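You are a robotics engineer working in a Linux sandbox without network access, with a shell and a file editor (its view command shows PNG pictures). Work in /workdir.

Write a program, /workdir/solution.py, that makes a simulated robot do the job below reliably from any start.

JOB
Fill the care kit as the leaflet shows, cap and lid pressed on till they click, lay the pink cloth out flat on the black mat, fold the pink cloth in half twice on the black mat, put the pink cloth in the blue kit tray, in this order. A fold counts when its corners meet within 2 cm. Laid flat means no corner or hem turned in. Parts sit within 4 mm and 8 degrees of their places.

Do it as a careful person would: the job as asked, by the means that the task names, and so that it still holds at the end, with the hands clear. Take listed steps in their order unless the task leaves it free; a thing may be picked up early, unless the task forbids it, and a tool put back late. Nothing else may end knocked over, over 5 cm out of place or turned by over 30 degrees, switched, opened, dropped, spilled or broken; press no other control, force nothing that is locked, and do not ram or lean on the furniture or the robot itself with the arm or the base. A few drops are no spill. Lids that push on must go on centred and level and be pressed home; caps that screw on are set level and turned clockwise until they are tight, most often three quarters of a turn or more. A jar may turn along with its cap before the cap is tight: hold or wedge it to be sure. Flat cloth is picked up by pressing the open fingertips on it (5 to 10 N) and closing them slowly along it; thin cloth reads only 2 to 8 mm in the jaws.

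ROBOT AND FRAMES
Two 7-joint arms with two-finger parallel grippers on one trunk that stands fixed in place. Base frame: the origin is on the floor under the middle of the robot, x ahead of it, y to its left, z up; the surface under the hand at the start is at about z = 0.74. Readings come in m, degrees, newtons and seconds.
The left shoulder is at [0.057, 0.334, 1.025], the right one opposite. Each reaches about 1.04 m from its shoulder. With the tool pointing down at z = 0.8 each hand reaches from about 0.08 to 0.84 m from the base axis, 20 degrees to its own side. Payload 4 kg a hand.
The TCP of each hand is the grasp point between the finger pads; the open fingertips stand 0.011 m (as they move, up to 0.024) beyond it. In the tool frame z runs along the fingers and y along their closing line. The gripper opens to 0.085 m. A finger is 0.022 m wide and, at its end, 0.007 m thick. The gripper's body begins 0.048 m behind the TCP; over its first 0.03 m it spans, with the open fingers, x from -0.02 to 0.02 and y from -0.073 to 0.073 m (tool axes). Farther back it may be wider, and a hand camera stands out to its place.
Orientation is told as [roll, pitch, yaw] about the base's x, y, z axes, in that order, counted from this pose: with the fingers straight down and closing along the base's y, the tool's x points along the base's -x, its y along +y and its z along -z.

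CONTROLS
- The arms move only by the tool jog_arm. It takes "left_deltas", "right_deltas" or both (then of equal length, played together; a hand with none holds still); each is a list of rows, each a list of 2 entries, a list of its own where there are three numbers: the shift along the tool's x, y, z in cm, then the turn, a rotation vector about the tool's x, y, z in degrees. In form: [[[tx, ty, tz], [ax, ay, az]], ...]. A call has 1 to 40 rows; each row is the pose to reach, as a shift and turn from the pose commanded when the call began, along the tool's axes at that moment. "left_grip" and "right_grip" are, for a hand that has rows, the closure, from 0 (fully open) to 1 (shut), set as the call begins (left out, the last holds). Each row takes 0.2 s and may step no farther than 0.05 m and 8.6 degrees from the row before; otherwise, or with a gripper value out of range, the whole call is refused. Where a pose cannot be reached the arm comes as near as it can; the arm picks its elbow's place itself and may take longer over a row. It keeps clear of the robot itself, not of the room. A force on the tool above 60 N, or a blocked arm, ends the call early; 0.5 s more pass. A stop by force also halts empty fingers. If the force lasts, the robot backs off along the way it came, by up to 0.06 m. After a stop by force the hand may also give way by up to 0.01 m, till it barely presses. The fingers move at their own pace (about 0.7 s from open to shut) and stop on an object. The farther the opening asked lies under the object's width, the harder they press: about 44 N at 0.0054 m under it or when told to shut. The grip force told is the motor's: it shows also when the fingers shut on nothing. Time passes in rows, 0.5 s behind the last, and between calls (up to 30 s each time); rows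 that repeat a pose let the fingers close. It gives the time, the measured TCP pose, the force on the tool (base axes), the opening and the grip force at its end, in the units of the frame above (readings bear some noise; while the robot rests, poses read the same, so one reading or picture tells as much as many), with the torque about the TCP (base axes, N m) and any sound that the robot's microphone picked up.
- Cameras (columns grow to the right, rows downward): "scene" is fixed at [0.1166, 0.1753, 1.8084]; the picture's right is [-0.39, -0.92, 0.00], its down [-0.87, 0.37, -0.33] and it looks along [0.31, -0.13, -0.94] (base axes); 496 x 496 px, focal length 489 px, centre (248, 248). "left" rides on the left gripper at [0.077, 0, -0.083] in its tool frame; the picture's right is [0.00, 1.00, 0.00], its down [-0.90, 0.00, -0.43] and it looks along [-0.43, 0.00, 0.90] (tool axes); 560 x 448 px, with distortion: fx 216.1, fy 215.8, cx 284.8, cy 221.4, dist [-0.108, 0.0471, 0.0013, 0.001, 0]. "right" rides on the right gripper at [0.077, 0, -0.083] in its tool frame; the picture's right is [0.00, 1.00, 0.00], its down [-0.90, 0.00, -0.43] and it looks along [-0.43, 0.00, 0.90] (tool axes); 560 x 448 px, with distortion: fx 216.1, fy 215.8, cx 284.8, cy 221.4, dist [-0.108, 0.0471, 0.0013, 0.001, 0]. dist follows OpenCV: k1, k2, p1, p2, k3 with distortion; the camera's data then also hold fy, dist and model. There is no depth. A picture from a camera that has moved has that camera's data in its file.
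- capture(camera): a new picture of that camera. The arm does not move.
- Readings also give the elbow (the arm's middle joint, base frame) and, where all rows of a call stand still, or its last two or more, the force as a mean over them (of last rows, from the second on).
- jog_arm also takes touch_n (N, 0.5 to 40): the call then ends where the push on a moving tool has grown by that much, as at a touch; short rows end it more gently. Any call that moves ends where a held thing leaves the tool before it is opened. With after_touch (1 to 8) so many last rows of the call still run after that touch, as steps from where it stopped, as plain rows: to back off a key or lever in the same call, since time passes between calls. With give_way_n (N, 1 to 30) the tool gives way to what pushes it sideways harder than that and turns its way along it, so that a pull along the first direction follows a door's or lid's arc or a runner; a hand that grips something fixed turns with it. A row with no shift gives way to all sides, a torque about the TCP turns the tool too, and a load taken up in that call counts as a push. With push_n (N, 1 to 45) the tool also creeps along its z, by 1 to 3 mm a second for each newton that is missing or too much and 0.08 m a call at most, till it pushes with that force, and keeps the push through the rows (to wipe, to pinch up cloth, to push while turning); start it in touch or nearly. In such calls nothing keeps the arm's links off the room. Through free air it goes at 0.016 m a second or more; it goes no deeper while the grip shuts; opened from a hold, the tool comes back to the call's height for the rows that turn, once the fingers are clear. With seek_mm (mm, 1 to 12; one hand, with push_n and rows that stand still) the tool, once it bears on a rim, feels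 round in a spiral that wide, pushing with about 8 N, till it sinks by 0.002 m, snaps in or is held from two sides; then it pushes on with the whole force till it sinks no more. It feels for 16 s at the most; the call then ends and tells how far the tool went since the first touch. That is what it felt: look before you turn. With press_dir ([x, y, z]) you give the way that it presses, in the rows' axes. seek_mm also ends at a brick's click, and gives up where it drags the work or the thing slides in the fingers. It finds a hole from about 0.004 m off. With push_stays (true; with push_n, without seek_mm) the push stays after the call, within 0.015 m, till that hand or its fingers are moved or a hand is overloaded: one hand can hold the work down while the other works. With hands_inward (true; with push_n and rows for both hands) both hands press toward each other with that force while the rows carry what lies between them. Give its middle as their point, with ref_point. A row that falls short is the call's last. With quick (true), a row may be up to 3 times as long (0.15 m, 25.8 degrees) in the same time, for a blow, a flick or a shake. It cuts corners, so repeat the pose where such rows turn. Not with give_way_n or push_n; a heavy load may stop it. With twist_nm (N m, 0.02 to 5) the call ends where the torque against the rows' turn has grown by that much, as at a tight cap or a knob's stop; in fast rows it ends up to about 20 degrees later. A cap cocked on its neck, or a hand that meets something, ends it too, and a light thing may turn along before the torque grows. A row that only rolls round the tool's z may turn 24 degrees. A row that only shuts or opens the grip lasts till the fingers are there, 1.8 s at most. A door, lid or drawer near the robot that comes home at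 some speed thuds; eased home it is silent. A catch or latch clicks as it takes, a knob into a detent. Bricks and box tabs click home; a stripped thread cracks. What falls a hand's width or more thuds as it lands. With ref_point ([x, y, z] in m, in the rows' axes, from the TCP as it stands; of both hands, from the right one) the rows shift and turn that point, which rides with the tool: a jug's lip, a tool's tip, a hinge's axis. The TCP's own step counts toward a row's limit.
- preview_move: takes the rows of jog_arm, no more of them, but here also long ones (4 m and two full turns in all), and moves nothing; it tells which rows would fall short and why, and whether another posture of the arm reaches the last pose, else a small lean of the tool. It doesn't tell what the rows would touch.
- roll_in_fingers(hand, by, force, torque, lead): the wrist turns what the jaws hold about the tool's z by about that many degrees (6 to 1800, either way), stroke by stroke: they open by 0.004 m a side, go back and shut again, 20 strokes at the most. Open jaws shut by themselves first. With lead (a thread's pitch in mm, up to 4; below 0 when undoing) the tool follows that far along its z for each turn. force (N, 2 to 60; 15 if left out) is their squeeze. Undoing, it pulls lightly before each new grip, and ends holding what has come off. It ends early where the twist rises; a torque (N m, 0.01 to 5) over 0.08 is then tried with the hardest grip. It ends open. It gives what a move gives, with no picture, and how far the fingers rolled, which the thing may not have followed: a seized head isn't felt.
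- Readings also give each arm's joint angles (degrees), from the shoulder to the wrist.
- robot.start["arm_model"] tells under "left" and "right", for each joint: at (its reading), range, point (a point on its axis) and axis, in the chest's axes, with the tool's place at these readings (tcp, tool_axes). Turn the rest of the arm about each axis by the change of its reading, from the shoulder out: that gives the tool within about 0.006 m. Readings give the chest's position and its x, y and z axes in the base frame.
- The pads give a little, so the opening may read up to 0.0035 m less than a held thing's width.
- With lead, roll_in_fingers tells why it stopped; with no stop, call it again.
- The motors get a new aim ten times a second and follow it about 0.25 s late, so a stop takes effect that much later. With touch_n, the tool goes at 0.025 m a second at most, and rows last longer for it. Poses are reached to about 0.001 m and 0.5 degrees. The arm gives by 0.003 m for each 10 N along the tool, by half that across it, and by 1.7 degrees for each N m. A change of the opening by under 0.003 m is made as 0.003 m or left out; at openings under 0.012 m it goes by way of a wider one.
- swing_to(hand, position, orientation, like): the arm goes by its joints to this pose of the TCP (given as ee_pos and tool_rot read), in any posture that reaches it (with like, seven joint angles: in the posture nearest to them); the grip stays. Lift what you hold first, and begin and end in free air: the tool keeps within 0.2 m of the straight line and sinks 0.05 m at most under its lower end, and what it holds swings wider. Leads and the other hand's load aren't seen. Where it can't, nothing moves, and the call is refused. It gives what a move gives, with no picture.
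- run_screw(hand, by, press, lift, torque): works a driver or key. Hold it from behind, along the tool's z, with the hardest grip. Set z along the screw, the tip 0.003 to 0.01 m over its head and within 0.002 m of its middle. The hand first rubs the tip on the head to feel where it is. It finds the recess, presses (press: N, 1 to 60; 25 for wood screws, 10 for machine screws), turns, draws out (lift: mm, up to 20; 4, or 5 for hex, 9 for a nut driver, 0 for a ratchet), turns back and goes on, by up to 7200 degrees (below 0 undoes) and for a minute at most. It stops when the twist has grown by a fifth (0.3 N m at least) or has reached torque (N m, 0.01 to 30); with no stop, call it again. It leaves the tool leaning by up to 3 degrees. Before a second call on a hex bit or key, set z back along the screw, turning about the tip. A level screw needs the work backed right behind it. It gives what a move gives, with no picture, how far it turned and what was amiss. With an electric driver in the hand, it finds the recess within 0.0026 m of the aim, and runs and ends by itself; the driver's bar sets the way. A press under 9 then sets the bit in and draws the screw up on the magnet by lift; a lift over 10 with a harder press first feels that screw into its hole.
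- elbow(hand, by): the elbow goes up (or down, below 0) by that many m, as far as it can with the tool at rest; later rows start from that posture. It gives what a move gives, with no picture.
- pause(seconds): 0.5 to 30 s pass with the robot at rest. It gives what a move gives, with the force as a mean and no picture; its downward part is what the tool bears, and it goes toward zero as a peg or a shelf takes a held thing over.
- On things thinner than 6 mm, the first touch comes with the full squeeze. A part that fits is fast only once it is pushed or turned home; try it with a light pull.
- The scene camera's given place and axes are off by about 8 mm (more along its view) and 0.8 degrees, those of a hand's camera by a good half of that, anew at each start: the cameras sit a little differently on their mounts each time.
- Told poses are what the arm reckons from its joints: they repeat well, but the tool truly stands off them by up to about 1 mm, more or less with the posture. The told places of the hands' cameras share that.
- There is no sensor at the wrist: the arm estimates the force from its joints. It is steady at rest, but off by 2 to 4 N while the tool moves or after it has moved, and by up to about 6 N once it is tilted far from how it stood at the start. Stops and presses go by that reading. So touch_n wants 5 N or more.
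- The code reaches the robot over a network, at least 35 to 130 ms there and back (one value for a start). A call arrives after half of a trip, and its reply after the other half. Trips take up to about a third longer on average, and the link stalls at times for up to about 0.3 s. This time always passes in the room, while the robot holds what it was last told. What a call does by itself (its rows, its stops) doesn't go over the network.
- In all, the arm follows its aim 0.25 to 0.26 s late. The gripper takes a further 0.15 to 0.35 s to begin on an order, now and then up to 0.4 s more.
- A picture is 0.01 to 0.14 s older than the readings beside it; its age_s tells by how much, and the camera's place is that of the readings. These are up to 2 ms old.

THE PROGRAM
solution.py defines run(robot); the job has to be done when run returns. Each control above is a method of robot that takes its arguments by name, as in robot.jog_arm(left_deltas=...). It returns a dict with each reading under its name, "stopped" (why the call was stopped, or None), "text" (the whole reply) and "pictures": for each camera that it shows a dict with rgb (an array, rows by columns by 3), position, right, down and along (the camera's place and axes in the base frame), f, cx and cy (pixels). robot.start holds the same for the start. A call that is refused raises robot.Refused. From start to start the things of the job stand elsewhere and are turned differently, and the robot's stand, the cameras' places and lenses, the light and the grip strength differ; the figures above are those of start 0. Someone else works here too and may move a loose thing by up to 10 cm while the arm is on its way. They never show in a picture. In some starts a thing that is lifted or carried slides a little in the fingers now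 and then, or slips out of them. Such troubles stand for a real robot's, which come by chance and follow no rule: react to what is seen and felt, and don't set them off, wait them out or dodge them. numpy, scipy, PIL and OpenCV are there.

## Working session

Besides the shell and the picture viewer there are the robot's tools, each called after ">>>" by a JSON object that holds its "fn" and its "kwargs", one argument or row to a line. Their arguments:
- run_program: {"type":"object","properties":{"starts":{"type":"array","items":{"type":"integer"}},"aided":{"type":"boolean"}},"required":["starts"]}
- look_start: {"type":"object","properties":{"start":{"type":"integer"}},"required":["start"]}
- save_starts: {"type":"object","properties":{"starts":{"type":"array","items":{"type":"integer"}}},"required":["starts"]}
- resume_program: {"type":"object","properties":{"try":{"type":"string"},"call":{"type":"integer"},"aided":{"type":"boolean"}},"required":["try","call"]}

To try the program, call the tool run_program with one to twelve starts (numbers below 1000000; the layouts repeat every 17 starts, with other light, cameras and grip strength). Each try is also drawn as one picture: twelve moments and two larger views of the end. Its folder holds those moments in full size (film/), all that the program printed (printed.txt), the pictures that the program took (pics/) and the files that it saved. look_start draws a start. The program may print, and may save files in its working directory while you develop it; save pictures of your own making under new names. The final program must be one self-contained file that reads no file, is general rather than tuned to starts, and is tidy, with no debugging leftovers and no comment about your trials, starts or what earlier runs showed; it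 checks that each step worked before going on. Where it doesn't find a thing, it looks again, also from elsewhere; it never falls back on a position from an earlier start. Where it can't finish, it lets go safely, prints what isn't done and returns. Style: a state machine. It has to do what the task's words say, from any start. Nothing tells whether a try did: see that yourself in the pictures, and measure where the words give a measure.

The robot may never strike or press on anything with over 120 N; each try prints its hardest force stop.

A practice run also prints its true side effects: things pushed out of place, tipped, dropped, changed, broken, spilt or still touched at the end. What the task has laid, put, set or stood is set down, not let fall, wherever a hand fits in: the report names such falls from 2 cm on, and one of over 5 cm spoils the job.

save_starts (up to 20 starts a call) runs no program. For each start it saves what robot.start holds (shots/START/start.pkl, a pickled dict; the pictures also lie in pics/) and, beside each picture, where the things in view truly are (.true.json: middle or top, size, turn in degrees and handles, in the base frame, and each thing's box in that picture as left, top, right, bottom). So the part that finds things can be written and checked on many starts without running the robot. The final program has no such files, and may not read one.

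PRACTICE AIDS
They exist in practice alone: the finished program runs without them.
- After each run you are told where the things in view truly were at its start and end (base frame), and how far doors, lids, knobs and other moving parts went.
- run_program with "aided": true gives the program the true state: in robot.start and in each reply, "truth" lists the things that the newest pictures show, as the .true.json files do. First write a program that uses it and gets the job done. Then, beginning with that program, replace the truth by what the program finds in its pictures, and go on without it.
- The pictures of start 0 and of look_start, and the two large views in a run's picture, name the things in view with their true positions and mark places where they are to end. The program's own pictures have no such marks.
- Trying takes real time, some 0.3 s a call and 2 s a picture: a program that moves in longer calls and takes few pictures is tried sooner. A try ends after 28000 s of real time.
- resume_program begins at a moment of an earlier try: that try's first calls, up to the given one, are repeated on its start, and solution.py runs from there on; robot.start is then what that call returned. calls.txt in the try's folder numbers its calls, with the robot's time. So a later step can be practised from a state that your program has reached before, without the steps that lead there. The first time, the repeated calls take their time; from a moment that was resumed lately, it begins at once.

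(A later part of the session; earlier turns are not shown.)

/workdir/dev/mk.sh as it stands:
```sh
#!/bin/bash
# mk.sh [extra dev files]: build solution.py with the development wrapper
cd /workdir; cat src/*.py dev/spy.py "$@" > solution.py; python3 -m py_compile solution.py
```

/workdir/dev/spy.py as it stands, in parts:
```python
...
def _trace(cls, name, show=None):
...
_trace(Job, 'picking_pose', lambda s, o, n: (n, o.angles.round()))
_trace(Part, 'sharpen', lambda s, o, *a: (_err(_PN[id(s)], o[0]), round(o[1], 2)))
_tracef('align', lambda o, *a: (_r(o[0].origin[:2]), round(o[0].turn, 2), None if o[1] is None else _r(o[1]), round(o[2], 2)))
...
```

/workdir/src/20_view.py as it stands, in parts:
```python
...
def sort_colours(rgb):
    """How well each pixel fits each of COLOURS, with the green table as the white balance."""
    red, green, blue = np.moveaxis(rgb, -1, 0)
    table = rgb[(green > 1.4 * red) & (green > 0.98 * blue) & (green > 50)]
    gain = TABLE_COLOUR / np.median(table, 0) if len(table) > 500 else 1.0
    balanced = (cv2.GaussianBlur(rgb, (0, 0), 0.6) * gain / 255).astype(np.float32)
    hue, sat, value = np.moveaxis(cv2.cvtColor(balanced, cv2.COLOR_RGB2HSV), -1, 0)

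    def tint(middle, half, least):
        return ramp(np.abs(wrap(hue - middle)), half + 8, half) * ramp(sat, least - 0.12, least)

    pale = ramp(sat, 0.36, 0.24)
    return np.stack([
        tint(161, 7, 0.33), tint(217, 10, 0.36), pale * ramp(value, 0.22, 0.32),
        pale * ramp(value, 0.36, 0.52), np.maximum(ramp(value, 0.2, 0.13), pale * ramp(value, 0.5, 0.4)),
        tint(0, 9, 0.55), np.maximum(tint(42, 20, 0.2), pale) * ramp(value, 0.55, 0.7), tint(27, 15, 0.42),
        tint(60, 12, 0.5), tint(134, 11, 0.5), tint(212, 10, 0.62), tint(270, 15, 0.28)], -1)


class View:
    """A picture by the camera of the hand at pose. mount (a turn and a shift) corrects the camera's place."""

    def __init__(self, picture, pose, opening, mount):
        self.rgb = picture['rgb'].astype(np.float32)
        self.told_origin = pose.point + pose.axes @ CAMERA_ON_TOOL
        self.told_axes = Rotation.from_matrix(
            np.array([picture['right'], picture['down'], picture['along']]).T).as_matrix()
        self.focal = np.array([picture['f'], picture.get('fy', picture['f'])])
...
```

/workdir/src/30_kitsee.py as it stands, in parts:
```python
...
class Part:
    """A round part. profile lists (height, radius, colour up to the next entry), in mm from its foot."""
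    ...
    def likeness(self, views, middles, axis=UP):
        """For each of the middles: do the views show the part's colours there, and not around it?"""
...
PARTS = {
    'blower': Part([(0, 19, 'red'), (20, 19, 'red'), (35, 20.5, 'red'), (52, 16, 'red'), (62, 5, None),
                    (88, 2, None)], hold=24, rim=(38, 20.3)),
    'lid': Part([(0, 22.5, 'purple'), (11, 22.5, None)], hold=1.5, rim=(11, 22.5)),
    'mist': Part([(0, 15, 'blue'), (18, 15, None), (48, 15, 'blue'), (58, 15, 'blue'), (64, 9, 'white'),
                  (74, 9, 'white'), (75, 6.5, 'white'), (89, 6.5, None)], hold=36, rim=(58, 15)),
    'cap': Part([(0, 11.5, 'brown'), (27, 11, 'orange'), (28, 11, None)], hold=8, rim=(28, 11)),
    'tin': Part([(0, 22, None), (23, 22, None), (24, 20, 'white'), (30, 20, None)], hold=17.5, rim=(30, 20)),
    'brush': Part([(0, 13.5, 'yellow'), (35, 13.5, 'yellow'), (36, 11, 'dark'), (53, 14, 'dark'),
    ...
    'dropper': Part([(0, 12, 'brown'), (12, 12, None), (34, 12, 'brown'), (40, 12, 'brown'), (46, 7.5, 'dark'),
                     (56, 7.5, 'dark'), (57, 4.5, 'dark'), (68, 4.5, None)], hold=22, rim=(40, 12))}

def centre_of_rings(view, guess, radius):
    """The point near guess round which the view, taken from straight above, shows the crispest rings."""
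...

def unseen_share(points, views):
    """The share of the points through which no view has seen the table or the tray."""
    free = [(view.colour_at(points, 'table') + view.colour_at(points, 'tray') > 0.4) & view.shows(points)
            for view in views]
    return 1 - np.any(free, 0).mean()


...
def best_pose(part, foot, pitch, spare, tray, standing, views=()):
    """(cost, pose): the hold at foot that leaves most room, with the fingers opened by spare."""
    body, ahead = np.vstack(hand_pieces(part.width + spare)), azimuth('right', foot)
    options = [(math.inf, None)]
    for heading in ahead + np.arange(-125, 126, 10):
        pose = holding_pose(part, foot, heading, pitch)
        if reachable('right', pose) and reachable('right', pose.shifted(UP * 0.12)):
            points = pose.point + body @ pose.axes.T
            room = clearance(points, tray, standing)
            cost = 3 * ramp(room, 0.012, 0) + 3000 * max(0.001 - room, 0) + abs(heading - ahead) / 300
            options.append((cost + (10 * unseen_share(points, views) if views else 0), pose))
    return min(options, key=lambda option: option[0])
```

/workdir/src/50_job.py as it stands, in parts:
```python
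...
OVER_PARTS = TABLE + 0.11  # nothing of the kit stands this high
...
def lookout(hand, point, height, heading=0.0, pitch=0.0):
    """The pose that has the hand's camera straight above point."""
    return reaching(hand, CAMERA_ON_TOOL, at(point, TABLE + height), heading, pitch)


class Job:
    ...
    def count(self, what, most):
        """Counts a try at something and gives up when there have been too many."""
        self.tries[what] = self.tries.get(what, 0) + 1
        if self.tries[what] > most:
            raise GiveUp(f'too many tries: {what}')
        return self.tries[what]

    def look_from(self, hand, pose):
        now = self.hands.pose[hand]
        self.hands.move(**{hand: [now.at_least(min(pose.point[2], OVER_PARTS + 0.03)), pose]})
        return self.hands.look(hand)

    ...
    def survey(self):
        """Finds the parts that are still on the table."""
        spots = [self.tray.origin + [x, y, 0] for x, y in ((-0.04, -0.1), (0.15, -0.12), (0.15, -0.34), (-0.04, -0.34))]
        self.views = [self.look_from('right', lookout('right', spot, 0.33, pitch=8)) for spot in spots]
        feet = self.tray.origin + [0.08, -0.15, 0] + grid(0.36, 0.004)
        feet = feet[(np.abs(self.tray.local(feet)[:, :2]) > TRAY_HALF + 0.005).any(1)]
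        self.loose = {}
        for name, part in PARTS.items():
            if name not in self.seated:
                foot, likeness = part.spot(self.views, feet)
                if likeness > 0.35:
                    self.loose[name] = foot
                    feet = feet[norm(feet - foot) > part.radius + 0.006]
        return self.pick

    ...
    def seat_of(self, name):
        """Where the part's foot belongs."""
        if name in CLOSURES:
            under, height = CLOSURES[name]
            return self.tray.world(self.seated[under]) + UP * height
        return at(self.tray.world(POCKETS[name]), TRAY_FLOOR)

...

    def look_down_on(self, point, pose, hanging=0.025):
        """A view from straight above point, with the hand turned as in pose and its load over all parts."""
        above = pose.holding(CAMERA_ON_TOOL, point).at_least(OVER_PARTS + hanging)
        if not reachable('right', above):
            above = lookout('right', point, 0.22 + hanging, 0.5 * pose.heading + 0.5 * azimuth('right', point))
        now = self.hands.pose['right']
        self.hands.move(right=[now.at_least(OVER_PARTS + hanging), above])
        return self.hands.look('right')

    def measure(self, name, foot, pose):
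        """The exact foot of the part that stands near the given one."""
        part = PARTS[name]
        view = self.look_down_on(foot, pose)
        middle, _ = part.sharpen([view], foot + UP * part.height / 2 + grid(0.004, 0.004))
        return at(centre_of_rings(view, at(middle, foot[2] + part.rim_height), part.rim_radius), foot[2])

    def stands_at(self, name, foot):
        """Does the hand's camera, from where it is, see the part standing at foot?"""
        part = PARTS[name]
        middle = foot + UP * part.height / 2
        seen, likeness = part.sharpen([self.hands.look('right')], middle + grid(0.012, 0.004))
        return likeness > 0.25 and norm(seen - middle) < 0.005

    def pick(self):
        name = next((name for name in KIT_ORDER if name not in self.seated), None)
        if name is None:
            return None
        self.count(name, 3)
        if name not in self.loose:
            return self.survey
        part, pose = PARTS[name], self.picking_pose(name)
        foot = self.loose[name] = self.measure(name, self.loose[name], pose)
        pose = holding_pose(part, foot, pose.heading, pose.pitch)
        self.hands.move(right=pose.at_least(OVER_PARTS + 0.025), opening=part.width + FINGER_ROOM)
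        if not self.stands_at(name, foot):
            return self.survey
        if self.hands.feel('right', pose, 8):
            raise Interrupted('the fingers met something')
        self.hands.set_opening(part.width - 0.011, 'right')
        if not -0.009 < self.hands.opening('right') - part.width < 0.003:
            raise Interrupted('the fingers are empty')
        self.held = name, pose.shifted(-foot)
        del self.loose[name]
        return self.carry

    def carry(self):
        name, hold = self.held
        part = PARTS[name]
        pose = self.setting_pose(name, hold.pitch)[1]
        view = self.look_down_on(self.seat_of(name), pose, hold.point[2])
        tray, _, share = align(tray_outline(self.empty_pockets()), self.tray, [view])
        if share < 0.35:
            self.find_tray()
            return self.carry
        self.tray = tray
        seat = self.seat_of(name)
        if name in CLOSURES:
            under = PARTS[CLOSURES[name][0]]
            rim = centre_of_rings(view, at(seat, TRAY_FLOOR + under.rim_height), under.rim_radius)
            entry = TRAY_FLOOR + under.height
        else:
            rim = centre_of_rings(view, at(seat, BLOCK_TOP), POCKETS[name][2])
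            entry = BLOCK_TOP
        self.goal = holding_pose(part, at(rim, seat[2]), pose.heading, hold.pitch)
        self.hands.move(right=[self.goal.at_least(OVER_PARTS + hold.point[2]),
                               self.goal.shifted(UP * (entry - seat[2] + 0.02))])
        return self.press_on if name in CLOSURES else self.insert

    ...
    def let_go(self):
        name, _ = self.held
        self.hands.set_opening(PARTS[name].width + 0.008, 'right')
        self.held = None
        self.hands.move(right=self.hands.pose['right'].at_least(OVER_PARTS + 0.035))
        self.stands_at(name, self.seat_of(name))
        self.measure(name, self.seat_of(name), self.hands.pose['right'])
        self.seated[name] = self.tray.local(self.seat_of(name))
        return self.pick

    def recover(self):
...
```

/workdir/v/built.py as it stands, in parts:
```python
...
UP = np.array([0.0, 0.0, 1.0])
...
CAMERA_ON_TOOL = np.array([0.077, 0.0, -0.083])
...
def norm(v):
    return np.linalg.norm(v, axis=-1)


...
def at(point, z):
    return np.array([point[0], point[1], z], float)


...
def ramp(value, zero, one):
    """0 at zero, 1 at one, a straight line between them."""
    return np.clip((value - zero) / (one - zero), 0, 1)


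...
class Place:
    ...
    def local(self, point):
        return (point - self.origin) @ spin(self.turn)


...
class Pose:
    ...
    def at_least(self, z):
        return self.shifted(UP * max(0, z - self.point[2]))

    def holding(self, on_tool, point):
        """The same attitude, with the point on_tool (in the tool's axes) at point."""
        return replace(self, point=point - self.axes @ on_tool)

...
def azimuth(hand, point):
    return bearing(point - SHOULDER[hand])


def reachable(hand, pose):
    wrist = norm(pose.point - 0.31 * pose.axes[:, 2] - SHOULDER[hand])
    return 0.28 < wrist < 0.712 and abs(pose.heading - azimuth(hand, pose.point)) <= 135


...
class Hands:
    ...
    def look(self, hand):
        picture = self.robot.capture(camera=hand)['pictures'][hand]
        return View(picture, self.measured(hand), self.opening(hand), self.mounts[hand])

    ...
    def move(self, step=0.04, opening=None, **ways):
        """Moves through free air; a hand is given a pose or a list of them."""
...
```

View /workdir/v/m.png

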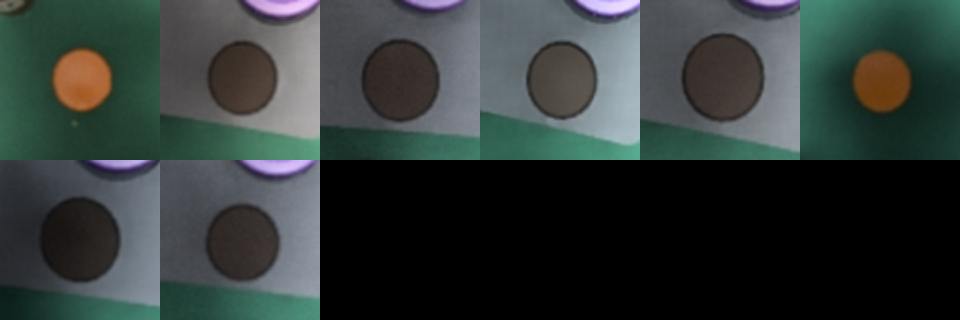

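```bash
cd /workdir && python3 - <<'E'
p='/workdir/src/20_view.py'; s=open(p).read()
a=s.index("    pale = ramp(sat, 0.36, 0.24)"); b=s.index("class View:")
s=s[:a]+'''    pale = ramp(sat, 0.36, 0.24)
    glare = np.maximum(tint(42, 20, 0.2), pale) * ramp(value, 0.55, 0.7)
    return np.stack([
        tint(161, 7, 0.33), tint(217, 10, 0.36), pale * ramp(value, 0.22, 0.32),
        pale * ramp(value, 0.36, 0.52), np.maximum(ramp(value, 0.2, 0.13), pale * ramp(value, 0.5, 0.4)),
        tint(0, 9, 0.55), np.maximum(tint(33, 14, 0.3) * ramp(value, 0.4, 0.55), glare), tint(27, 15, 0.42),
        tint(60, 12, 0.5), tint(134, 11, 0.5), tint(212, 10, 0.62), tint(270, 15, 0.28)], -1)


'''+s[b:]
open(p,'w').write(s)
p='/workdir/src/30_kitsee.py'; s=open(p).read()
cap_=s[s.index("    'cap': Part("):s.index("    'tin': Part(")]
s=s.replace(cap_,'')
s=s.replace("hold=22, rim=(40, 12))}","hold=22, rim=(40, 12)),\n"+cap_.rstrip().rstrip(',')+"}")
s=s.replace('''def unseen_share(points, views):
    """The share of the points through which no view has seen the table or the tray."""
''','''def unseen_share(points, tray, views):
    """The share of the points where something unknown may stand: no view has seen the table or the tray
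    through them. Toward the table's near edge the views see the floor instead, so those do not count."""
''')
s=s.replace("    return 1 - np.any(free, 0).mean()","    return 1 - (np.any(free, 0) | (points[:, 0] < tray.origin[0])).mean()")
s=s.replace("unseen_share(points, views) if","unseen_share(points, tray, views) if")
open(p,'w').write(s)
p='/workdir/src/50_job.py'; s=open(p).read()
s=s.replace("""        spots = [self.tray.origin + [x, y, 0] for x, y in ((-0.04, -0.1), (0.15, -0.12), (0.15, -0.34), (-0.04, -0.34))]
        self.views = [self.look_from('right', lookout('right', spot, 0.33, pitch=8)) for spot in spots]
""","""        spots = ((-0.12, -0.1), (0.03, -0.12), (0.16, -0.14), (0.18, -0.33), (0.03, -0.33), (-0.12, -0.33))
        self.views = [self.look_from('right', lookout('right', self.tray.origin + [x, y, 0], 0.36, pitch=16))
                      for x, y in spots]
""")
a=s.index("    def look_down_on("); b=s.index("    def pick(self):")
s=s[:a]+'''    def look_down_on(self, point, pose, hanging=0.025):
        """A view from straight above point, with the hand turned much as in pose and its load over all parts."""
        above = replace(pose, pitch=np.clip(pose.pitch, -8, 16)).holding(CAMERA_ON_TOOL, point)
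        above = above.at_least(OVER_PARTS + hanging)
        if not reachable('right', above):
            heading = azimuth('right', point) if pose.pitch >= 0 else pose.heading
            above = lookout('right', point, 0.25 + hanging, heading)
        self.hands.move(right=[self.hands.pose['right'].at_least(OVER_PARTS + hanging), above])
        return self.hands.look('right')

    def measure(self, name, foot, pose, views=()):
        """The exact foot of the part if it stands at about the given one, else None."""
        part = PARTS[name]
        view = self.look_down_on(foot, pose)
        foot = at(centre_of_rings(view, foot + UP * part.rim_height, part.rim_radius), foot[2])
        return foot if part.likeness([view, *views], np.array([foot + UP * part.height / 2]))[0] > 0.3 else None

'''+s[b:]
s=s.replace("""        foot = self.loose[name] = self.measure(name, self.loose[name], pose)
""","""        foot = self.measure(name, self.loose[name], pose)
        if foot is None:
            return self.survey
""")
s=s.replace("""        if not self.stands_at(name, foot):
            return self.survey
""","")
s=s.replace("""        self.stands_at(name, self.seat_of(name))
        self.measure(name, self.seat_of(name), self.hands.pose['right'])
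        self.seated[name] = self.tray.local(self.seat_of(name))
        return self.pick
""","""        seat = self.seat_of(name)
        foot = self.measure(name, seat, self.hands.pose['right'], [self.hands.look('right')])
        if foot is None or norm(foot - seat) > 0.003:
            return self.survey
        self.seated[name] = self.tray.local(seat)
        return self.pick
""")
s=s.replace("self.count(name, 3)","self.count(name, 5)")
open(p,'w').write(s)
p='/workdir/dev/spy.py'; s=open(p).read()
s=s.replace("_trace(Part, 'sharpen',","_trace(Part, 'spot',")
open(p,'w').write(s)
E
python3 dev/evalspot.py | sed -E 's/.*(dro.*)/\1/' | tr '\n' ';'; dev/mk.sh; cat dev/base5.py dev/base8.py dev/exp5.py
```

```text
dro 0.59 /0.22ca cap 0.71 /0.28ti;dro 0.63 /0.10bl cap 0.59 /0.32ti;dro 0.59 /0.37ca cap 0.79 /0.32ti;dro 0.51 /0.43ca cap 0.91 /0.28ti;dro 0.62 /0.35br cap 0.82 /0.30ti;dro 0.28!/0.35br cap 0.63 /0.42dr;dro 0.27!/0.27ca cap 0.72 /0.28ti;dro 0.60 /0.34ca cap 0.77 /0.29ti;dro 0.60 /0.37br cap 0.79 /0.33ti;
SIDE = 0.30
def tipof(q): return q.p + q.R[:, 2] * 0.024
def wrist_ok(b, h, q, lo=0.28, hi=0.712):
    return lo < np.linalg.norm(q.p - q.R[:, 2] * 0.31 - b.chain[h].shoulder) < hi
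LEANS = sorted(((p, r) for p in range(-60, 61, 3) for r in range(-60, 61, 3)), key=lambda a: math.hypot(*a))
def reach(b, h, tip, yaw, pitch=0, roll=0):
    for p, r in LEANS:
        q = tip_pose(tip, yaw, pitch + p, roll + r)
        if wrist_ok(b, h, q): return q
    return tip_pose(tip, yaw, pitch, roll)

def plan_pinch(b, h, xy, along, turn=0, slack=25):
    """-> cost, yaw, pitch; turn: what the hand has to turn by afterwards"""
    az = b.az(h, xy); best = None
    for side in (0, 180):
        y0 = az + 180 + wrap(along + side - az - 180)
        for dy in range(-slack, slack + 1, 5):
            off = max(abs(y0 + dy - az - 180), abs(y0 + dy + turn - az - 180))
            if off > 140: continue
            for p in range(-24, 46, 3):
                c = abs(dy) / 8 + (abs(p) / 25) ** 2 + off / 100
                if best and c >= best[0]: continue
                if all(wrist_ok(b, h, tip_pose(P3(xy, TZ + dz), y0 + dy, p)) for dz in (0, 0.05)): best = (c, y0 + dy, p)
    return best

def pinch(b, h, xy, yaw, pitch, w=0.04, push=7):
    q = tip_pose(P3(xy, TZ + 0.011 * abs(math.sin(math.radians(pitch)))), yaw, pitch)
    b.move(h, [reach(b, h, P3(xy, TZ + 0.16), yaw, pitch), q.by([0, 0, 0.05]), q.by([0, 0, 0.006])], grip=clo(w))
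    b.move(h, q.by([0, 0, -0.012]), step=0.004, touch_n=5)
    d = (q.R.T @ [0, 0, -1.0]).tolist()
    b.play({h: [b.cmd[h]] * 2}, push_n=push, press_dir=d)
    b.play({h: [b.cmd[h]] * 6}, {h: 1.0}, push_n=push, press_dir=d); print('  shut', h, b.brief(h))
    b.move(h, q.by([0, 0, 0.015]), grip=1.0, step=0.01); print('  lift', h, b.brief(h))
    C = b.cloth('lift'); t = tipof(b.meas(h)); k = np.argmin(np.linalg.norm(C - t, axis=1))
    print('  HELD', h, k, np.round(((C[k] - t) @ rot(0, 0, yaw)) * [1, 1, -1] * 1000), b.last[h + '_gripper_width'], b.last[h + '_gripper_force'])
    return b.last[h + '_gripper_width'] > 0.0002

PARK = Pose([0.4, -0.4, 1.05], 200, 20)
def unpinch(b, hands, w=0.05):
    Q = {h: b.cmd[h] for h in hands}
    b.play({h: [Q[h]] * 4 for h in hands}, {h: clo(w) for h in hands})
    b.go(**{h: [Q[h].by([0, 0, 0.04]), reach(b, h, tipof(Q[h]) + [0, 0, 0.2], Q[h].a[2], Q[h].a[1])] for h in hands})
    if 'right' in hands: b.move('right', PARK)

def ground(b, h, xy, yaw, pitch, z=0.0):
    for p in sorted(range(-45, 46, 3), key=lambda p: abs(p - pitch)):
        q = tip_pose(P3(xy, TZ + z + 0.011 * abs(math.sin(math.radians(p)))), yaw, p)
        if wrist_ok(b, h, q): return q
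    return reach(b, h, P3(xy, TZ + z + 0.008), yaw, pitch)

def lay2(b, M, n, yaws):
    """n=+1: hands end at the far side"""
    L, R = b.cmd['left'], b.cmd['right']
    d = np.clip(np.linalg.norm(tipof(L) - tipof(R)), 0.2, 0.23)
    yc = -0.02
    def pair(x, z, d):
        f = (lambda h, s: reach(b, h, P3(M + [x, yc + s * d / 2, 0], TZ + z), yaws[h])) if z > 0.03 else (lambda h, s: ground(b, h, M + [x, yc + s * d / 2, 0], yaws[h], 0, z))
        return dict(left=f('left', 1), right=f('right', -1))
    x0, x1 = (-0.22, 0.10) if n > 0 else (0.15, -0.15)
    top = pair(x0, 0.33, d)
    b.go(left=[L.by([0, 0, 0.04]), top['left']], right=[R.by([0, 0, 0.04]), top['right']], step=0.035); b.cloth('up2')
    L = b.cmd['left']
    b.move('left', L.by([0, 0.31 - d, 0]), step=0.005, touch_n=5); print(b.brief('left'), b.notes()); print(b.brief('right')); b.cloth('taut')
    d = np.linalg.norm(tipof(b.cmd['left']) - tipof(b.cmd['right'])); print('  taut at', d)
    d -= 0.006
    b.cap('scene')
    W = [pair(x0, 0.33, d), pair(x0, 0.28, d), pair(x0 + n * 0.15, 0.14, d), pair(x1 - n * 0.03, 0.025, d), pair(x1, 0.003, d)]
    b.go(**{h: [w[h] for w in W] for h in HANDS}, step=0.025); b.cloth('down2')
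    unpinch(b, HANDS)

def hold(v, j, depth, inset=0.016):
    u = v['u'][j]; n = np.array([-u[1], u[0]]) * (1 if j == 0 else -1)
    return v['p'] + u * inset + n * depth, ang(n)


def slide(b, h, a, c, force=3, yaw=180):
    qa = ground(b, h, a, yaw, 0); qc = ground(b, h, c, yaw, qa.a[1])
    b.move(h, [reach(b, h, P3(a, TZ + 0.06), yaw), qa.by([0, 0, 0.001])], grip=1)
    b.move(h, qc.by([0, 0, 0.001]), step=0.008, push_n=force, press_dir=(qa.R.T @ [0, 0, -1.0]).tolist())
    b.move(h, reach(b, h, P3(c, TZ + 0.06), yaw))
def ext(w): return 0.0245 - 0.0135 * (w / 0.085) ** 3
def pinch(b, h, xy, yaw, pitch, w=0.06, push=7, steps=1):
    low = 0.011 * abs(math.sin(math.radians(pitch)))
    q = tip_pose(P3(xy, TZ + low), yaw, pitch)
    b.move(h, [reach(b, h, P3(xy, TZ + 0.12), yaw, pitch), q.by([0, 0, 0.03]), tip_pose(P3(xy, TZ + low + 0.001), yaw, pitch, beyond=ext(w))], grip=clo(w))
    d = (q.R.T @ [0, 0, -1.0]).tolist()
    b.play({h: [b.cmd[h]] * 3}, push_n=push, press_dir=d)
    for i in range(1, steps):
        b.play({h: [b.cmd[h]] * 1}, {h: clo(w + (0.008 - w) * i / steps)}, push_n=push, press_dir=d)
    b.play({h: [b.cmd[h]] * 5}, {h: 1.0}, push_n=push, press_dir=d)
    b.move(h, q.by([0, 0, 0.004]), grip=1.0, step=0.01)
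    C = b.cloth('lift'); t = tipof(b.meas(h)); k = np.argmin(np.linalg.norm(C - t, axis=1))
    print('  HELD', h, k, np.round((C[k] - t) * 1000), b.last[h + '_gripper_width'], b.last[h + '_gripper_force'])
    return b.last[h + '_gripper_width'] > 0.0008
def side(b, tag):
    b.move('left', [reach(b, 'left', P3([0.48, 0.28], 0.95), 110, 30), tip_pose([0.48, 0.29, 0.78], 90, 62)], grip=0)
    b.cap('left', tag)
    b.move('left', reach(b, 'left', P3([0.48, 0.28], 0.95), 110, 30))
def variant():
    f = '/workdir/dev/counter'; n = int(open(f).read()); open(f, 'w').write(str(n + 1)); return n
def gaps(C): return np.round([(C[0] - C[1]) * 1000, (C[3] - C[2]) * 1000]).tolist()


SIDE = 0.30
def tipof(q): return q.p + q.R[:, 2] * 0.024
def wrist_ok(b, h, q, lo=0.28, hi=0.712):
    return lo < np.linalg.norm(q.p - q.R[:, 2] * 0.31 - b.chain[h].shoulder) < hi
LEANS = sorted(((p, r) for p in range(-60, 61, 3) for r in range(-60, 61, 3)), key=lambda a: math.hypot(*a))
def reach(b, h, tip, yaw, pitch=0, roll=0):
    for p, r in LEANS:
        q = tip_pose(tip, yaw, pitch + p, roll + r)
        if wrist_ok(b, h, q): return q
    return tip_pose(tip, yaw, pitch, roll)

def plan_pinch(b, h, xy, along, turn=0, slack=25):
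    """-> cost, yaw, pitch; turn: what the hand has to turn by afterwards"""
    az = b.az(h, xy); best = None
    for side in (0, 180):
        y0 = az + 180 + wrap(along + side - az - 180)
        for dy in range(-slack, slack + 1, 5):
            off = max(abs(y0 + dy - az - 180), abs(y0 + dy + turn - az - 180))
            if off > 140: continue
            for p in range(-24, 46, 3):
                c = abs(dy) / 8 + (abs(p) / 25) ** 2 + off / 100
                if best and c >= best[0]: continue
                if all(wrist_ok(b, h, tip_pose(P3(xy, TZ + dz), y0 + dy, p)) for dz in (0, 0.05)): best = (c, y0 + dy, p)
    return best

def pinch(b, h, xy, yaw, pitch, w=0.04, push=7):
    q = tip_pose(P3(xy, TZ + 0.011 * abs(math.sin(math.radians(pitch)))), yaw, pitch)
    b.move(h, [reach(b, h, P3(xy, TZ + 0.16), yaw, pitch), q.by([0, 0, 0.05]), q.by([0, 0, 0.006])], grip=clo(w))
    b.move(h, q.by([0, 0, -0.012]), step=0.004, touch_n=5)
    d = (q.R.T @ [0, 0, -1.0]).tolist()
    b.play({h: [b.cmd[h]] * 2}, push_n=push, press_dir=d)
    b.play({h: [b.cmd[h]] * 6}, {h: 1.0}, push_n=push, press_dir=d); print('  shut', h, b.brief(h))
    b.move(h, q.by([0, 0, 0.015]), grip=1.0, step=0.01); print('  lift', h, b.brief(h))
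    C = b.cloth('lift'); t = tipof(b.meas(h)); k = np.argmin(np.linalg.norm(C - t, axis=1))
    print('  HELD', h, k, np.round(((C[k] - t) @ rot(0, 0, yaw)) * [1, 1, -1] * 1000), b.last[h + '_gripper_width'], b.last[h + '_gripper_force'])
    return b.last[h + '_gripper_width'] > 0.0002

PARK = Pose([0.4, -0.4, 1.05], 200, 20)
def unpinch(b, hands, w=0.05):
    Q = {h: b.cmd[h] for h in hands}
    b.play({h: [Q[h]] * 4 for h in hands}, {h: clo(w) for h in hands})
    b.go(**{h: [Q[h].by([0, 0, 0.04]), reach(b, h, tipof(Q[h]) + [0, 0, 0.2], Q[h].a[2], Q[h].a[1])] for h in hands})
    if 'right' in hands: b.move('right', PARK)

def ground(b, h, xy, yaw, pitch, z=0.0):
    for p in sorted(range(-45, 46, 3), key=lambda p: abs(p - pitch)):
        q = tip_pose(P3(xy, TZ + z + 0.011 * abs(math.sin(math.radians(p)))), yaw, p)
        if wrist_ok(b, h, q): return q
    return reach(b, h, P3(xy, TZ + z + 0.008), yaw, pitch)

def lay2(b, M, n, yaws):
    """n=+1: hands end at the far side"""
    L, R = b.cmd['left'], b.cmd['right']
    d = np.clip(np.linalg.norm(tipof(L) - tipof(R)), 0.2, 0.23)
    yc = -0.02
    def pair(x, z, d):
        f = (lambda h, s: reach(b, h, P3(M + [x, yc + s * d / 2, 0], TZ + z), yaws[h])) if z > 0.03 else (lambda h, s: ground(b, h, M + [x, yc + s * d / 2, 0], yaws[h], 0, z))
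        return dict(left=f('left', 1), right=f('right', -1))
    x0, x1 = (-0.22, 0.10) if n > 0 else (0.15, -0.15)
    top = pair(x0, 0.33, d)
    b.go(left=[L.by([0, 0, 0.04]), top['left']], right=[R.by([0, 0, 0.04]), top['right']], step=0.035); b.cloth('up2')
    L = b.cmd['left']
    b.move('left', L.by([0, 0.31 - d, 0]), step=0.005, touch_n=5); print(b.brief('left'), b.notes()); print(b.brief('right')); b.cloth('taut')
    d = np.linalg.norm(tipof(b.cmd['left']) - tipof(b.cmd['right'])); print('  taut at', d)
    d -= 0.006
    b.cap('scene')
    W = [pair(x0, 0.33, d), pair(x0, 0.28, d), pair(x0 + n * 0.15, 0.14, d), pair(x1 - n * 0.03, 0.025, d), pair(x1, 0.003, d)]
    b.go(**{h: [w[h] for w in W] for h in HANDS}, step=0.025); b.cloth('down2')
    unpinch(b, HANDS)

def hold(v, j, depth, inset=0.016):
    u = v['u'][j]; n = np.array([-u[1], u[0]]) * (1 if j == 0 else -1)
    return v['p'] + u * inset + n * depth, ang(n)

def flatten(b, M, rounds, depth, w):
    for k in range(rounds):
        P, V, C = look(b, M + [0.03 if k == 0 else 0, 0, 0], f'r{k}', 0.42, 8, 0.0, 0.27)
        area = cv2.contourArea(P.astype(np.float32)); cen = P.mean(0)
        for v in V:
            dd = np.linalg.norm(C[:, :2] - v['p'], axis=1); v['true'] = int(np.argmin(dd)) if dd.min() < 0.014 else None
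        if area > 0.086: print('FLAT', k); return
        tips = [v for v in V if v['angle'] < 120 and v['true'] is not None]
        pairs = []
        for a in tips:
            for c in tips:
                if (a['true'] - c['true']) % 2 == 0: continue
                arc = (c['i'] - a['i']) % len(P) * 0.001
                if arc > 0.36 or np.linalg.norm(a['p'] - c['p']) < 0.16: continue
                ha, hc = hold(a, 0, depth), hold(c, 1, depth)
                body = ang(c['p'] - a['p']) + 90
                for n in (1, -1):
                    goal = 180 if n > 0 else 0
                    if abs(wrap(goal - body)) > 110: continue
                    H = dict(left=hc, right=ha) if n > 0 else dict(left=ha, right=hc)
                    T = {h: wrap(goal - H[h][1]) for h in HANDS}
                    plan = {h: plan_pinch(b, h, *H[h], turn=T[h]) for h in HANDS}
                    if None in plan.values(): continue
                    cost = min(corner_cost(a), 6) + min(corner_cost(c), 6) + 0.5 * sum(p[0] for p in plan.values()) + (abs(wrap(goal - body)) / 60) ** 2
                    pairs.append((cost, n, H, T, plan, a['true'], c['true']))
        if pairs:
            cost, n, H, T, plan, i, j = min(pairs, key=lambda p: p[0])
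            print('TWO', cost, n, H, T, plan, i, j)
            ok = [pinch(b, h, H[h][0], *plan[h][1:], w=w) for h in HANDS]
            if all(ok): lay2(b, M, n, {h: plan[h][1] + T[h] for h in HANDS})
            else: print('MISSED', ok); unpinch(b, HANDS)
        else:
            v = min(V, key=lambda v: min(corner_cost(v), 6) + (v['true'] is None) * 3); drag(b, M, v, cen)
    look(b, M, 'last')

def drag(b, M, v, cen, goal=None):
    bis = unit(v['u'][0] + v['u'][1]); xy = v['p'] + bis * 0.03
    print('ONE', xy)
    _, yaw, pitch = plan_pinch(b, 'left', xy, ang(bis), slack=90)
    pinch(b, 'left', xy, yaw, pitch)
    q = b.cmd['left']
    if goal is None:
        out = unit(xy - cen); goal = M[:2] + out * 0.2
        b.move('left', [reach(b, 'left', P3(M[:2] - out * 0.12, TZ + 0.42), yaw), ground(b, 'left', goal, yaw, 0, 0.01)], step=0.03)
    else:
        b.move('left', ground(b, 'left', goal, yaw, 0, 0.015), step=0.025)
    b.cloth('dragged')
    b.move('left', ground(b, 'left', goal, yaw, 0, 0.003))
    unpinch(b, ['left'])

def run(robot):
    b = Bot(robot)
    C = b.cloth()
    M = np.array(b.truth('black mat')['top']); m = np.array(b.truth('pink cloth')['centre'])
    b.swing('left', Pose([0.5, 0.35, 1.05], 180, 20))
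    b.swing('right', PARK)
    P, V, C = look(b, m, 'heap', 0.33, 30, 0.08, 0.2)
    v = min(V, key=lambda v: np.linalg.norm(v['p'] - C[3][:2]))
    if np.linalg.norm(v['p'] - C[3][:2]) > 0.008: v = dict(p=C[3][:2], u=(dirv(0)[:2], dirv(90)[:2]))
    drag(b, M, v, m[:2], goal=M[:2] + [-0.19, -0.12])
    depth, w = (0.03, 0.04) if int(M[1] * 100) % 10 == 8 else (0.02, 0.05)
    print('variant', depth, w)
    flatten(b, M, 3, depth, w)
```

```bash
cd /workdir && cat dev/vis1.py dev/look1.py dev/exp8.py
```

```text
class Shot:
    def __init__(s, p):
        s.rgb = p['rgb']; s.o = np.array(p['position'], float)
        A = np.array([p['right'], p['down'], p['along']], float).T
        u, _, vt = np.linalg.svd(A); s.A = u @ vt
        s.fx = p['f']; s.fy = p.get('fy', p['f']); s.c = np.array([p['cx'], p['cy']])
        s.k = np.array(p.get('dist', np.zeros(5)), float)
    def project(s, P):
        X = (np.asarray(P, float) - s.o) @ s.A
        z = np.maximum(X[..., 2], 1e-3); x = X[..., 0] / z; y = X[..., 1] / z
        r2 = np.minimum(x * x + y * y, 6.0); k = s.k
        g = 1 + r2 * (k[0] + r2 * (k[1] + r2 * k[4]))
        return np.stack([s.fx * (x * g + 2 * k[2] * x * y + k[3] * (r2 + 2 * x * x)) + s.c[0],
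                         s.fy * (y * g + k[2] * (r2 + 2 * y * y) + 2 * k[3] * x * y) + s.c[1]], -1) - 0.5
    def ortho(s, centre, half, z=TZ, res=0.001, img=None):
        n = int(round(half / res)); a = (n - np.arange(2 * n + 1)) * res
        G = np.stack(np.broadcast_arrays(centre[0] + a[:, None], centre[1] + a[None, :], z), -1)
        uv = s.project(G).astype(np.float32)
        return cv2.remap(s.rgb if img is None else img, uv[..., 0], uv[..., 1], cv2.INTER_CUBIC)

def pinkness(rgb):
    f = cv2.GaussianBlur(rgb.astype(np.float32), (0, 0), 1.0)
    return (0.65 * f[..., 0] + 0.35 * f[..., 2] - f[..., 1]) , f

def cloth_outline(shot, centre, half=0.3):
    im = shot.ortho(centre, half)
    p, f = pinkness(im)
    core = (p > 12) & (p > 0.12 * f[..., 0]) & (f[..., 2] > 0.85 * f[..., 1]) & (f[..., 0] > f[..., 2]) & (f[..., 1] > 0.35 * f[..., 0])
    core |= (f[..., 0] > 240) & (f[..., 2] > f[..., 1] + 2) & (p > 4)
    core = cv2.morphologyEx(core.astype(np.uint8), cv2.MORPH_OPEN, np.ones((3, 3), np.uint8))
    n, lab, st, _ = cv2.connectedComponentsWithStats(core)
    if n < 2: return None, im
    m = (lab == 1 + np.argmax(st[1:, 4])).astype(np.uint8)
    red = f[..., 0]
    inner = cv2.erode(m, np.ones((7, 7), np.uint8)).astype(np.float32); outer = 1 - cv2.dilate(m, np.ones((7, 7), np.uint8)).astype(np.float32)
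    bl = lambda a: cv2.GaussianBlur(a, (0, 0), 4)
    hi = bl(red * inner) / (bl(inner) + 1e-9); lo = bl(red * outer) / (bl(outer) + 1e-9)
    band = (inner + outer) == 0
    m = ((inner > 0) | (band & np.where(hi > lo + 25, red > (hi + lo) / 2, m > 0))).astype(np.uint8)
    c = max(cv2.findContours(m, cv2.RETR_EXTERNAL, cv2.CHAIN_APPROX_NONE)[0], key=cv2.contourArea)[:, 0].astype(float)
    P = np.stack([centre[0] + half - c[:, 1] * 0.001, centre[1] + half - c[:, 0] * 0.001], 1)
    from scipy.ndimage import gaussian_filter1d
    P = gaussian_filter1d(P, 1.0, axis=0, mode='wrap')
    if cv2.contourArea(P.astype(np.float32), True) < 0: P = P[::-1]
    d = np.r_[0, np.cumsum(np.linalg.norm(np.diff(np.vstack([P, P[:1]]), axis=0), axis=1))]
    t = np.arange(0, d[-1], 0.001); Q = np.vstack([P, P[:1]])
    return np.stack([np.interp(t, d, Q[:, 0]), np.interp(t, d, Q[:, 1])], 1), im

def fit_line(P):
    m = P.mean(0); u = np.linalg.svd(P - m, full_matrices=False)[2][0]
    if u @ (P[-1] - P[0]) < 0: u = -u
    return m, u, np.abs((P - m) @ [-u[1], u[0]]).max()

def vertices(P):
    n = len(P); out = []
    a = np.roll(P, 14, 0) - P; b = np.roll(P, -14, 0) - P
    turn = 180 - np.degrees(np.arctan2(b[:, 0] * a[:, 1] - b[:, 1] * a[:, 0], (a * b).sum(1))) % 360
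    for i in range(n):
        if turn[i] < 35 or turn[i] < turn[(i + np.arange(-12, 13)) % n].max(): continue
        L = [fit_line(P[(i + sg * np.arange(5, 28)) % n]) for sg in (1, -1)]
        (m1, u1, e1), (m2, u2, e2) = L
        an = math.degrees(math.atan2(u1[0] * u2[1] - u1[1] * u2[0], u1 @ u2)) % 360
        X = m1 + u1 * np.linalg.lstsq(np.array([u1, -u2]).T, m2 - m1, rcond=None)[0][0]
        blunt = np.linalg.norm(P[(i + np.arange(-6, 7)) % n] - X, axis=1).min()
        runs = []
        for sg, (m, u, e) in zip((1, -1), L):
            k = 28
            while k < min(300, n // 2) and fit_line(P[(i + sg * np.arange(5, k + 6)) % n])[2] < 0.0015 + 0.00001 * k: k += 6
            runs.append(k * 0.001)
        out.append(dict(i=i, p=X if blunt < 0.006 else P[i], u=(u1, u2), angle=an, blunt=blunt, bend=max(e1, e2), runs=runs))
    return out

def corner_cost(v):
    return abs(v['angle'] - 90) / 10 + max(0, v['blunt'] - 0.0015) / 0.001 + max(0, v['bend'] - 0.0006) / 0.0007 + max(0, 0.06 - min(v['runs'])) / 0.04

def draw(im, centre, half, P, V, C=None, picks=()):
    im = np.ascontiguousarray(im[:, :, ::-1])
    px = lambda p: (int(round((centre[1] + half - p[1]) * 1000)), int(round((centre[0] + half - p[0]) * 1000)))
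    for v in V:
        good = corner_cost(v) < 2
        cv2.circle(im, px(v['p']), 5, (0, 255, 0) if good else (0, 160, 255), 1, cv2.LINE_AA)
        cv2.putText(im, f"{v['angle']:.0f}/{corner_cost(v):.1f}", np.add(px(v['p']), (7, -5)).tolist(), 0, 0.42, (0, 255, 0) if good else (0, 160, 255), 1, cv2.LINE_AA)
    if C is not None:
        for k, c in enumerate(C):
            cv2.drawMarker(im, px(c), (255, 255, 0), cv2.MARKER_TILTED_CROSS, 7)
            cv2.putText(im, f"c{k}:{(c[2]-TZ)*1000:.0f}", np.add(px(c), (5, 14)).tolist(), 0, 0.42, (255, 255, 0), 1, cv2.LINE_AA)
    for p in picks: cv2.circle(im, px(p), 4, (0, 0, 255), -1)
    return im

def look(b, centre, tag, height=0.42, pitch=8, back=0.0, half=0.27):
    b.move('left', b.view('left', np.array(centre[:2]) - [back, 0], height, 180, pitch), grip=0)
    sh = Shot(b.cap('left', tag)); C = b.cloth(tag)
    P, im = cloth_outline(sh, centre, half); V = vertices(P)
    cv2.imwrite(f'dbg_{b.n:03d}_{tag}.png', draw(im, centre, half, P, V, C))
    print('  area', cv2.contourArea(P.astype(np.float32)))
    return P, V, C

def pinch2(b, h, xy, n, w, push=7, steps=5, shift=0.5, roll=0):
    yaw = 180 + (ang(n) + 180) % 180 - 90
    q = tip_pose(P3(xy, TZ), yaw, 0, roll)
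    b.move(h, [reach(b, h, P3(xy, TZ + 0.05), yaw, 0), tip_pose(P3(xy, TZ + 0.002), yaw, 0, roll, beyond=ext(w))], grip=clo(w))
    d = (q.R.T @ [0, 0, -1.0]).tolist()
    b.play({h: [b.cmd[h]] * 3}, push_n=push, press_dir=d)
    dw = (w - 0.008) / steps
    for i in range(1, steps):
        b.play({h: [b.cmd[h].at(P3(xy + n * dw * i * shift, b.cmd[h].p[2]))]}, {h: clo(w - dw * i)}, push_n=push, press_dir=d)
        C = np.array(b.truth('pink cloth')['own_corners']); b.trace.append((round((C[b.lo] - b.c0)[:2] @ n * 1000), round((C[b.lo][2] - TZ) * 1000)))
    xy = xy + n * w * shift
    b.play({h: [b.cmd[h].at(P3(xy, b.cmd[h].p[2]))] * 5}, {h: 1.0}, push_n=push, press_dir=d)
    return tip_pose(P3(xy, TZ), yaw, 0)

def test(b, end, a, w, e, **kw):
    h = 'left'; C = b.cloth(); lo, hi, far = (1, 0, 2) if end == 'R' else (2, 3, 1)
    n = unit(C[far] - C[lo])[:2]; u = np.array([-n[1], n[0]]) * (1 if end == 'R' else -1)
    b.lo = lo; b.c0 = C[lo]; b.trace = []
    strip = (C[hi] - C[lo])[:2] @ n
    xy = C[lo][:2] + u * a + n * (e + w / 2)
    q = pinch2(b, h, xy, n, w, **kw)
    b.move(h, q.by(P3(n * 0.015, 0.05)), step=0.015, grip=1.0)
    C = b.cloth(); t = tipof(b.meas(h)); b.cap(h, 'held')
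    rel = lambda p: np.round([(p - t)[:2] @ u * 1000, (p - t)[:2] @ n * 1000, (p - t)[2] * 1000])
    msg = f"TEST {end} strip={strip*1000:.0f} w={w} e={e} {kw} -> w={b.last[h+'_gripper_width']} gf={b.last[h+'_gripper_force']} bottom={rel(C[lo])} top={rel(C[hi])}"
    b.move(h, q.by([0, 0, 0.006]), step=0.015)
    b.play({h: [b.cmd[h]] * 2}, {h: clo(0.03)})
    b.move(h, b.cmd[h].by([0, 0, 0.06]))
    print(msg, 'a', a, b.trace)

VAR = [[('R', 0.016, dict(w=0.04, e=-0.004, steps=8)), ('R', 0.05, dict(w=0.07, e=0.008, steps=10))],
       [('R', 0.05, dict(w=0.07, e=-0.004, steps=10))],
       [('R', 0.016, dict(w=0.06, e=0.008, steps=8, shift=0))],
       [('R', 0.016, dict(w=0.04, e=0.008, steps=8, push=3, shift=0.5))]]
def run(robot):
    b = Bot(robot); T = VAR[variant()]
    b.cap('scene')
    for end, a, kw in T: test(b, end, a, **kw)
```

```bash
cd /workdir && cat dev/mo.py; for d in runs/0{06,07,08,09,10,11}_*; do echo -n "$d: "; ls $d | grep dbg | tr '\n' ' '; echo; done | cut -c1-200
```

```text
"""montage of saved debug images: mo.py RUNNO glob slice cols scale"""
import sys, glob, os, re, cv2, numpy as np
no, pat, sl, cols, sc = sys.argv[1], sys.argv[2], sys.argv[3], int(sys.argv[4]), float(sys.argv[5])
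L = []
for d in sorted([d for n in no.split(',') for d in glob.glob(f'/workdir/runs/{n}*')], key=lambda d: (d.split('/')[-1][:3], int(re.findall(r'\d+', d)[-1]))):
    fs = sorted(glob.glob(d + '/' + pat))
    fs = eval(f'fs[{sl}]') if fs else []
    for f in ([fs] if isinstance(fs, str) else fs):
        im = cv2.imread(f)
        im = cv2.resize(im, None, fx=sc, fy=sc, interpolation=cv2.INTER_AREA if sc < 1 else cv2.INTER_CUBIC)
        cv2.putText(im, d.split('_', 1)[-1].replace('start', 's') + ' ' + os.path.basename(f)[:-4], (4, 14), 0, 0.5, (0, 255, 255), 1, cv2.LINE_AA)
        L.append(im)
H = max(i.shape[0] for i in L); W = max(i.shape[1] for i in L)
L = [np.pad(i, ((0, H - i.shape[0]), (0, W - i.shape[1]), (0, 0))) for i in L]
while len(L) % cols: L.append(np.zeros_like(L[0]))
cv2.imwrite('/workdir/v/m.png', np.vstack([np.hstack(L[i:i + cols]) for i in range(0, len(L), cols)]))
runs/006_start0: dbg_001_heap.png dbg_002_one.png dbg_004_two.png 
runs/006_start11: dbg_001_heap.png dbg_002_one.png dbg_004_two.png 
runs/006_start16: dbg_001_heap.png dbg_002_one.png dbg_004_two.png 
runs/006_start3: dbg_001_heap.png dbg_002_one.png dbg_004_two.png 
runs/006_start4: dbg_001_heap.png dbg_002_one.png dbg_004_two.png 
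runs/006_start7: dbg_001_heap.png dbg_002_one.png dbg_004_two.png 
runs/007_start3: dbg_001_slid.png dbg_003_pinched.png 
runs/008_start12: dbg_001_heap.png 
runs/008_start16: dbg_001_heap.png dbg_002_r0.png dbg_003_r1.png dbg_004_r2.png dbg_005_r3.png dbg_006_r4.png dbg_007_last.png 
runs/008_start2: dbg_001_heap.png dbg_002_r0.png 
runs/008_start3: dbg_001_heap.png dbg_002_r0.png dbg_003_r1.png dbg_004_r2.png dbg_005_r3.png dbg_006_r4.png dbg_007_last.png 
runs/008_start6: dbg_001_heap.png dbg_002_r0.png dbg_003_r1.png dbg_004_r2.png dbg_005_r3.png dbg_006_r4.png dbg_007_last.png 
runs/008_start7: dbg_001_heap.png dbg_002_r0.png dbg_003_r1.png dbg_004_r2.png dbg_005_r3.png dbg_006_r4.png dbg_007_last.png 
runs/009_start0: dbg_001_heap.png dbg_003_drag.png dbg_007_laid.png 
runs/009_start13: dbg_001_heap.png dbg_003_drag.png dbg_007_laid.png 
runs/009_start16: dbg_001_heap.png dbg_003_drag.png dbg_007_laid.png 
runs/009_start2: dbg_001_heap.png dbg_003_drag.png dbg_007_laid.png 
runs/009_start3: dbg_001_heap.png dbg_003_drag.png dbg_007_laid.png 
runs/009_start6: dbg_001_heap.png dbg_003_drag.png dbg_007_laid.png 
runs/010_start0: dbg_001_heap.png dbg_002_r0.png dbg_003_r1.png dbg_004_r2.png dbg_005_last.png 
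runs/010_start10: dbg_001_heap.png dbg_002_r0.png dbg_004_r1.png dbg_006_r2.png dbg_007_last.png 
runs/010_start16: dbg_001_heap.png dbg_002_r0.png dbg_004_r1.png dbg_005_r2.png dbg_006_last.png 
runs/010_start2: dbg_001_heap.png dbg_002_r0.png dbg_003_r1.png dbg_004_r2.png dbg_005_last.png 
runs/010_start3: dbg_001_heap.png dbg_002_r0.png dbg_003_r1.png dbg_004_r2.png dbg_006_last.png 
runs/010_start6: dbg_001_heap.png dbg_002_r0.png dbg_003_r1.png dbg_004_r2.png dbg_005_last.png 
runs/011_start16: dbg_005_top.png 
```

```bash
cd /workdir && python3 dev/mo.py 010 'dbg*' ':' 5 0.55
```

```text
(no output)
```

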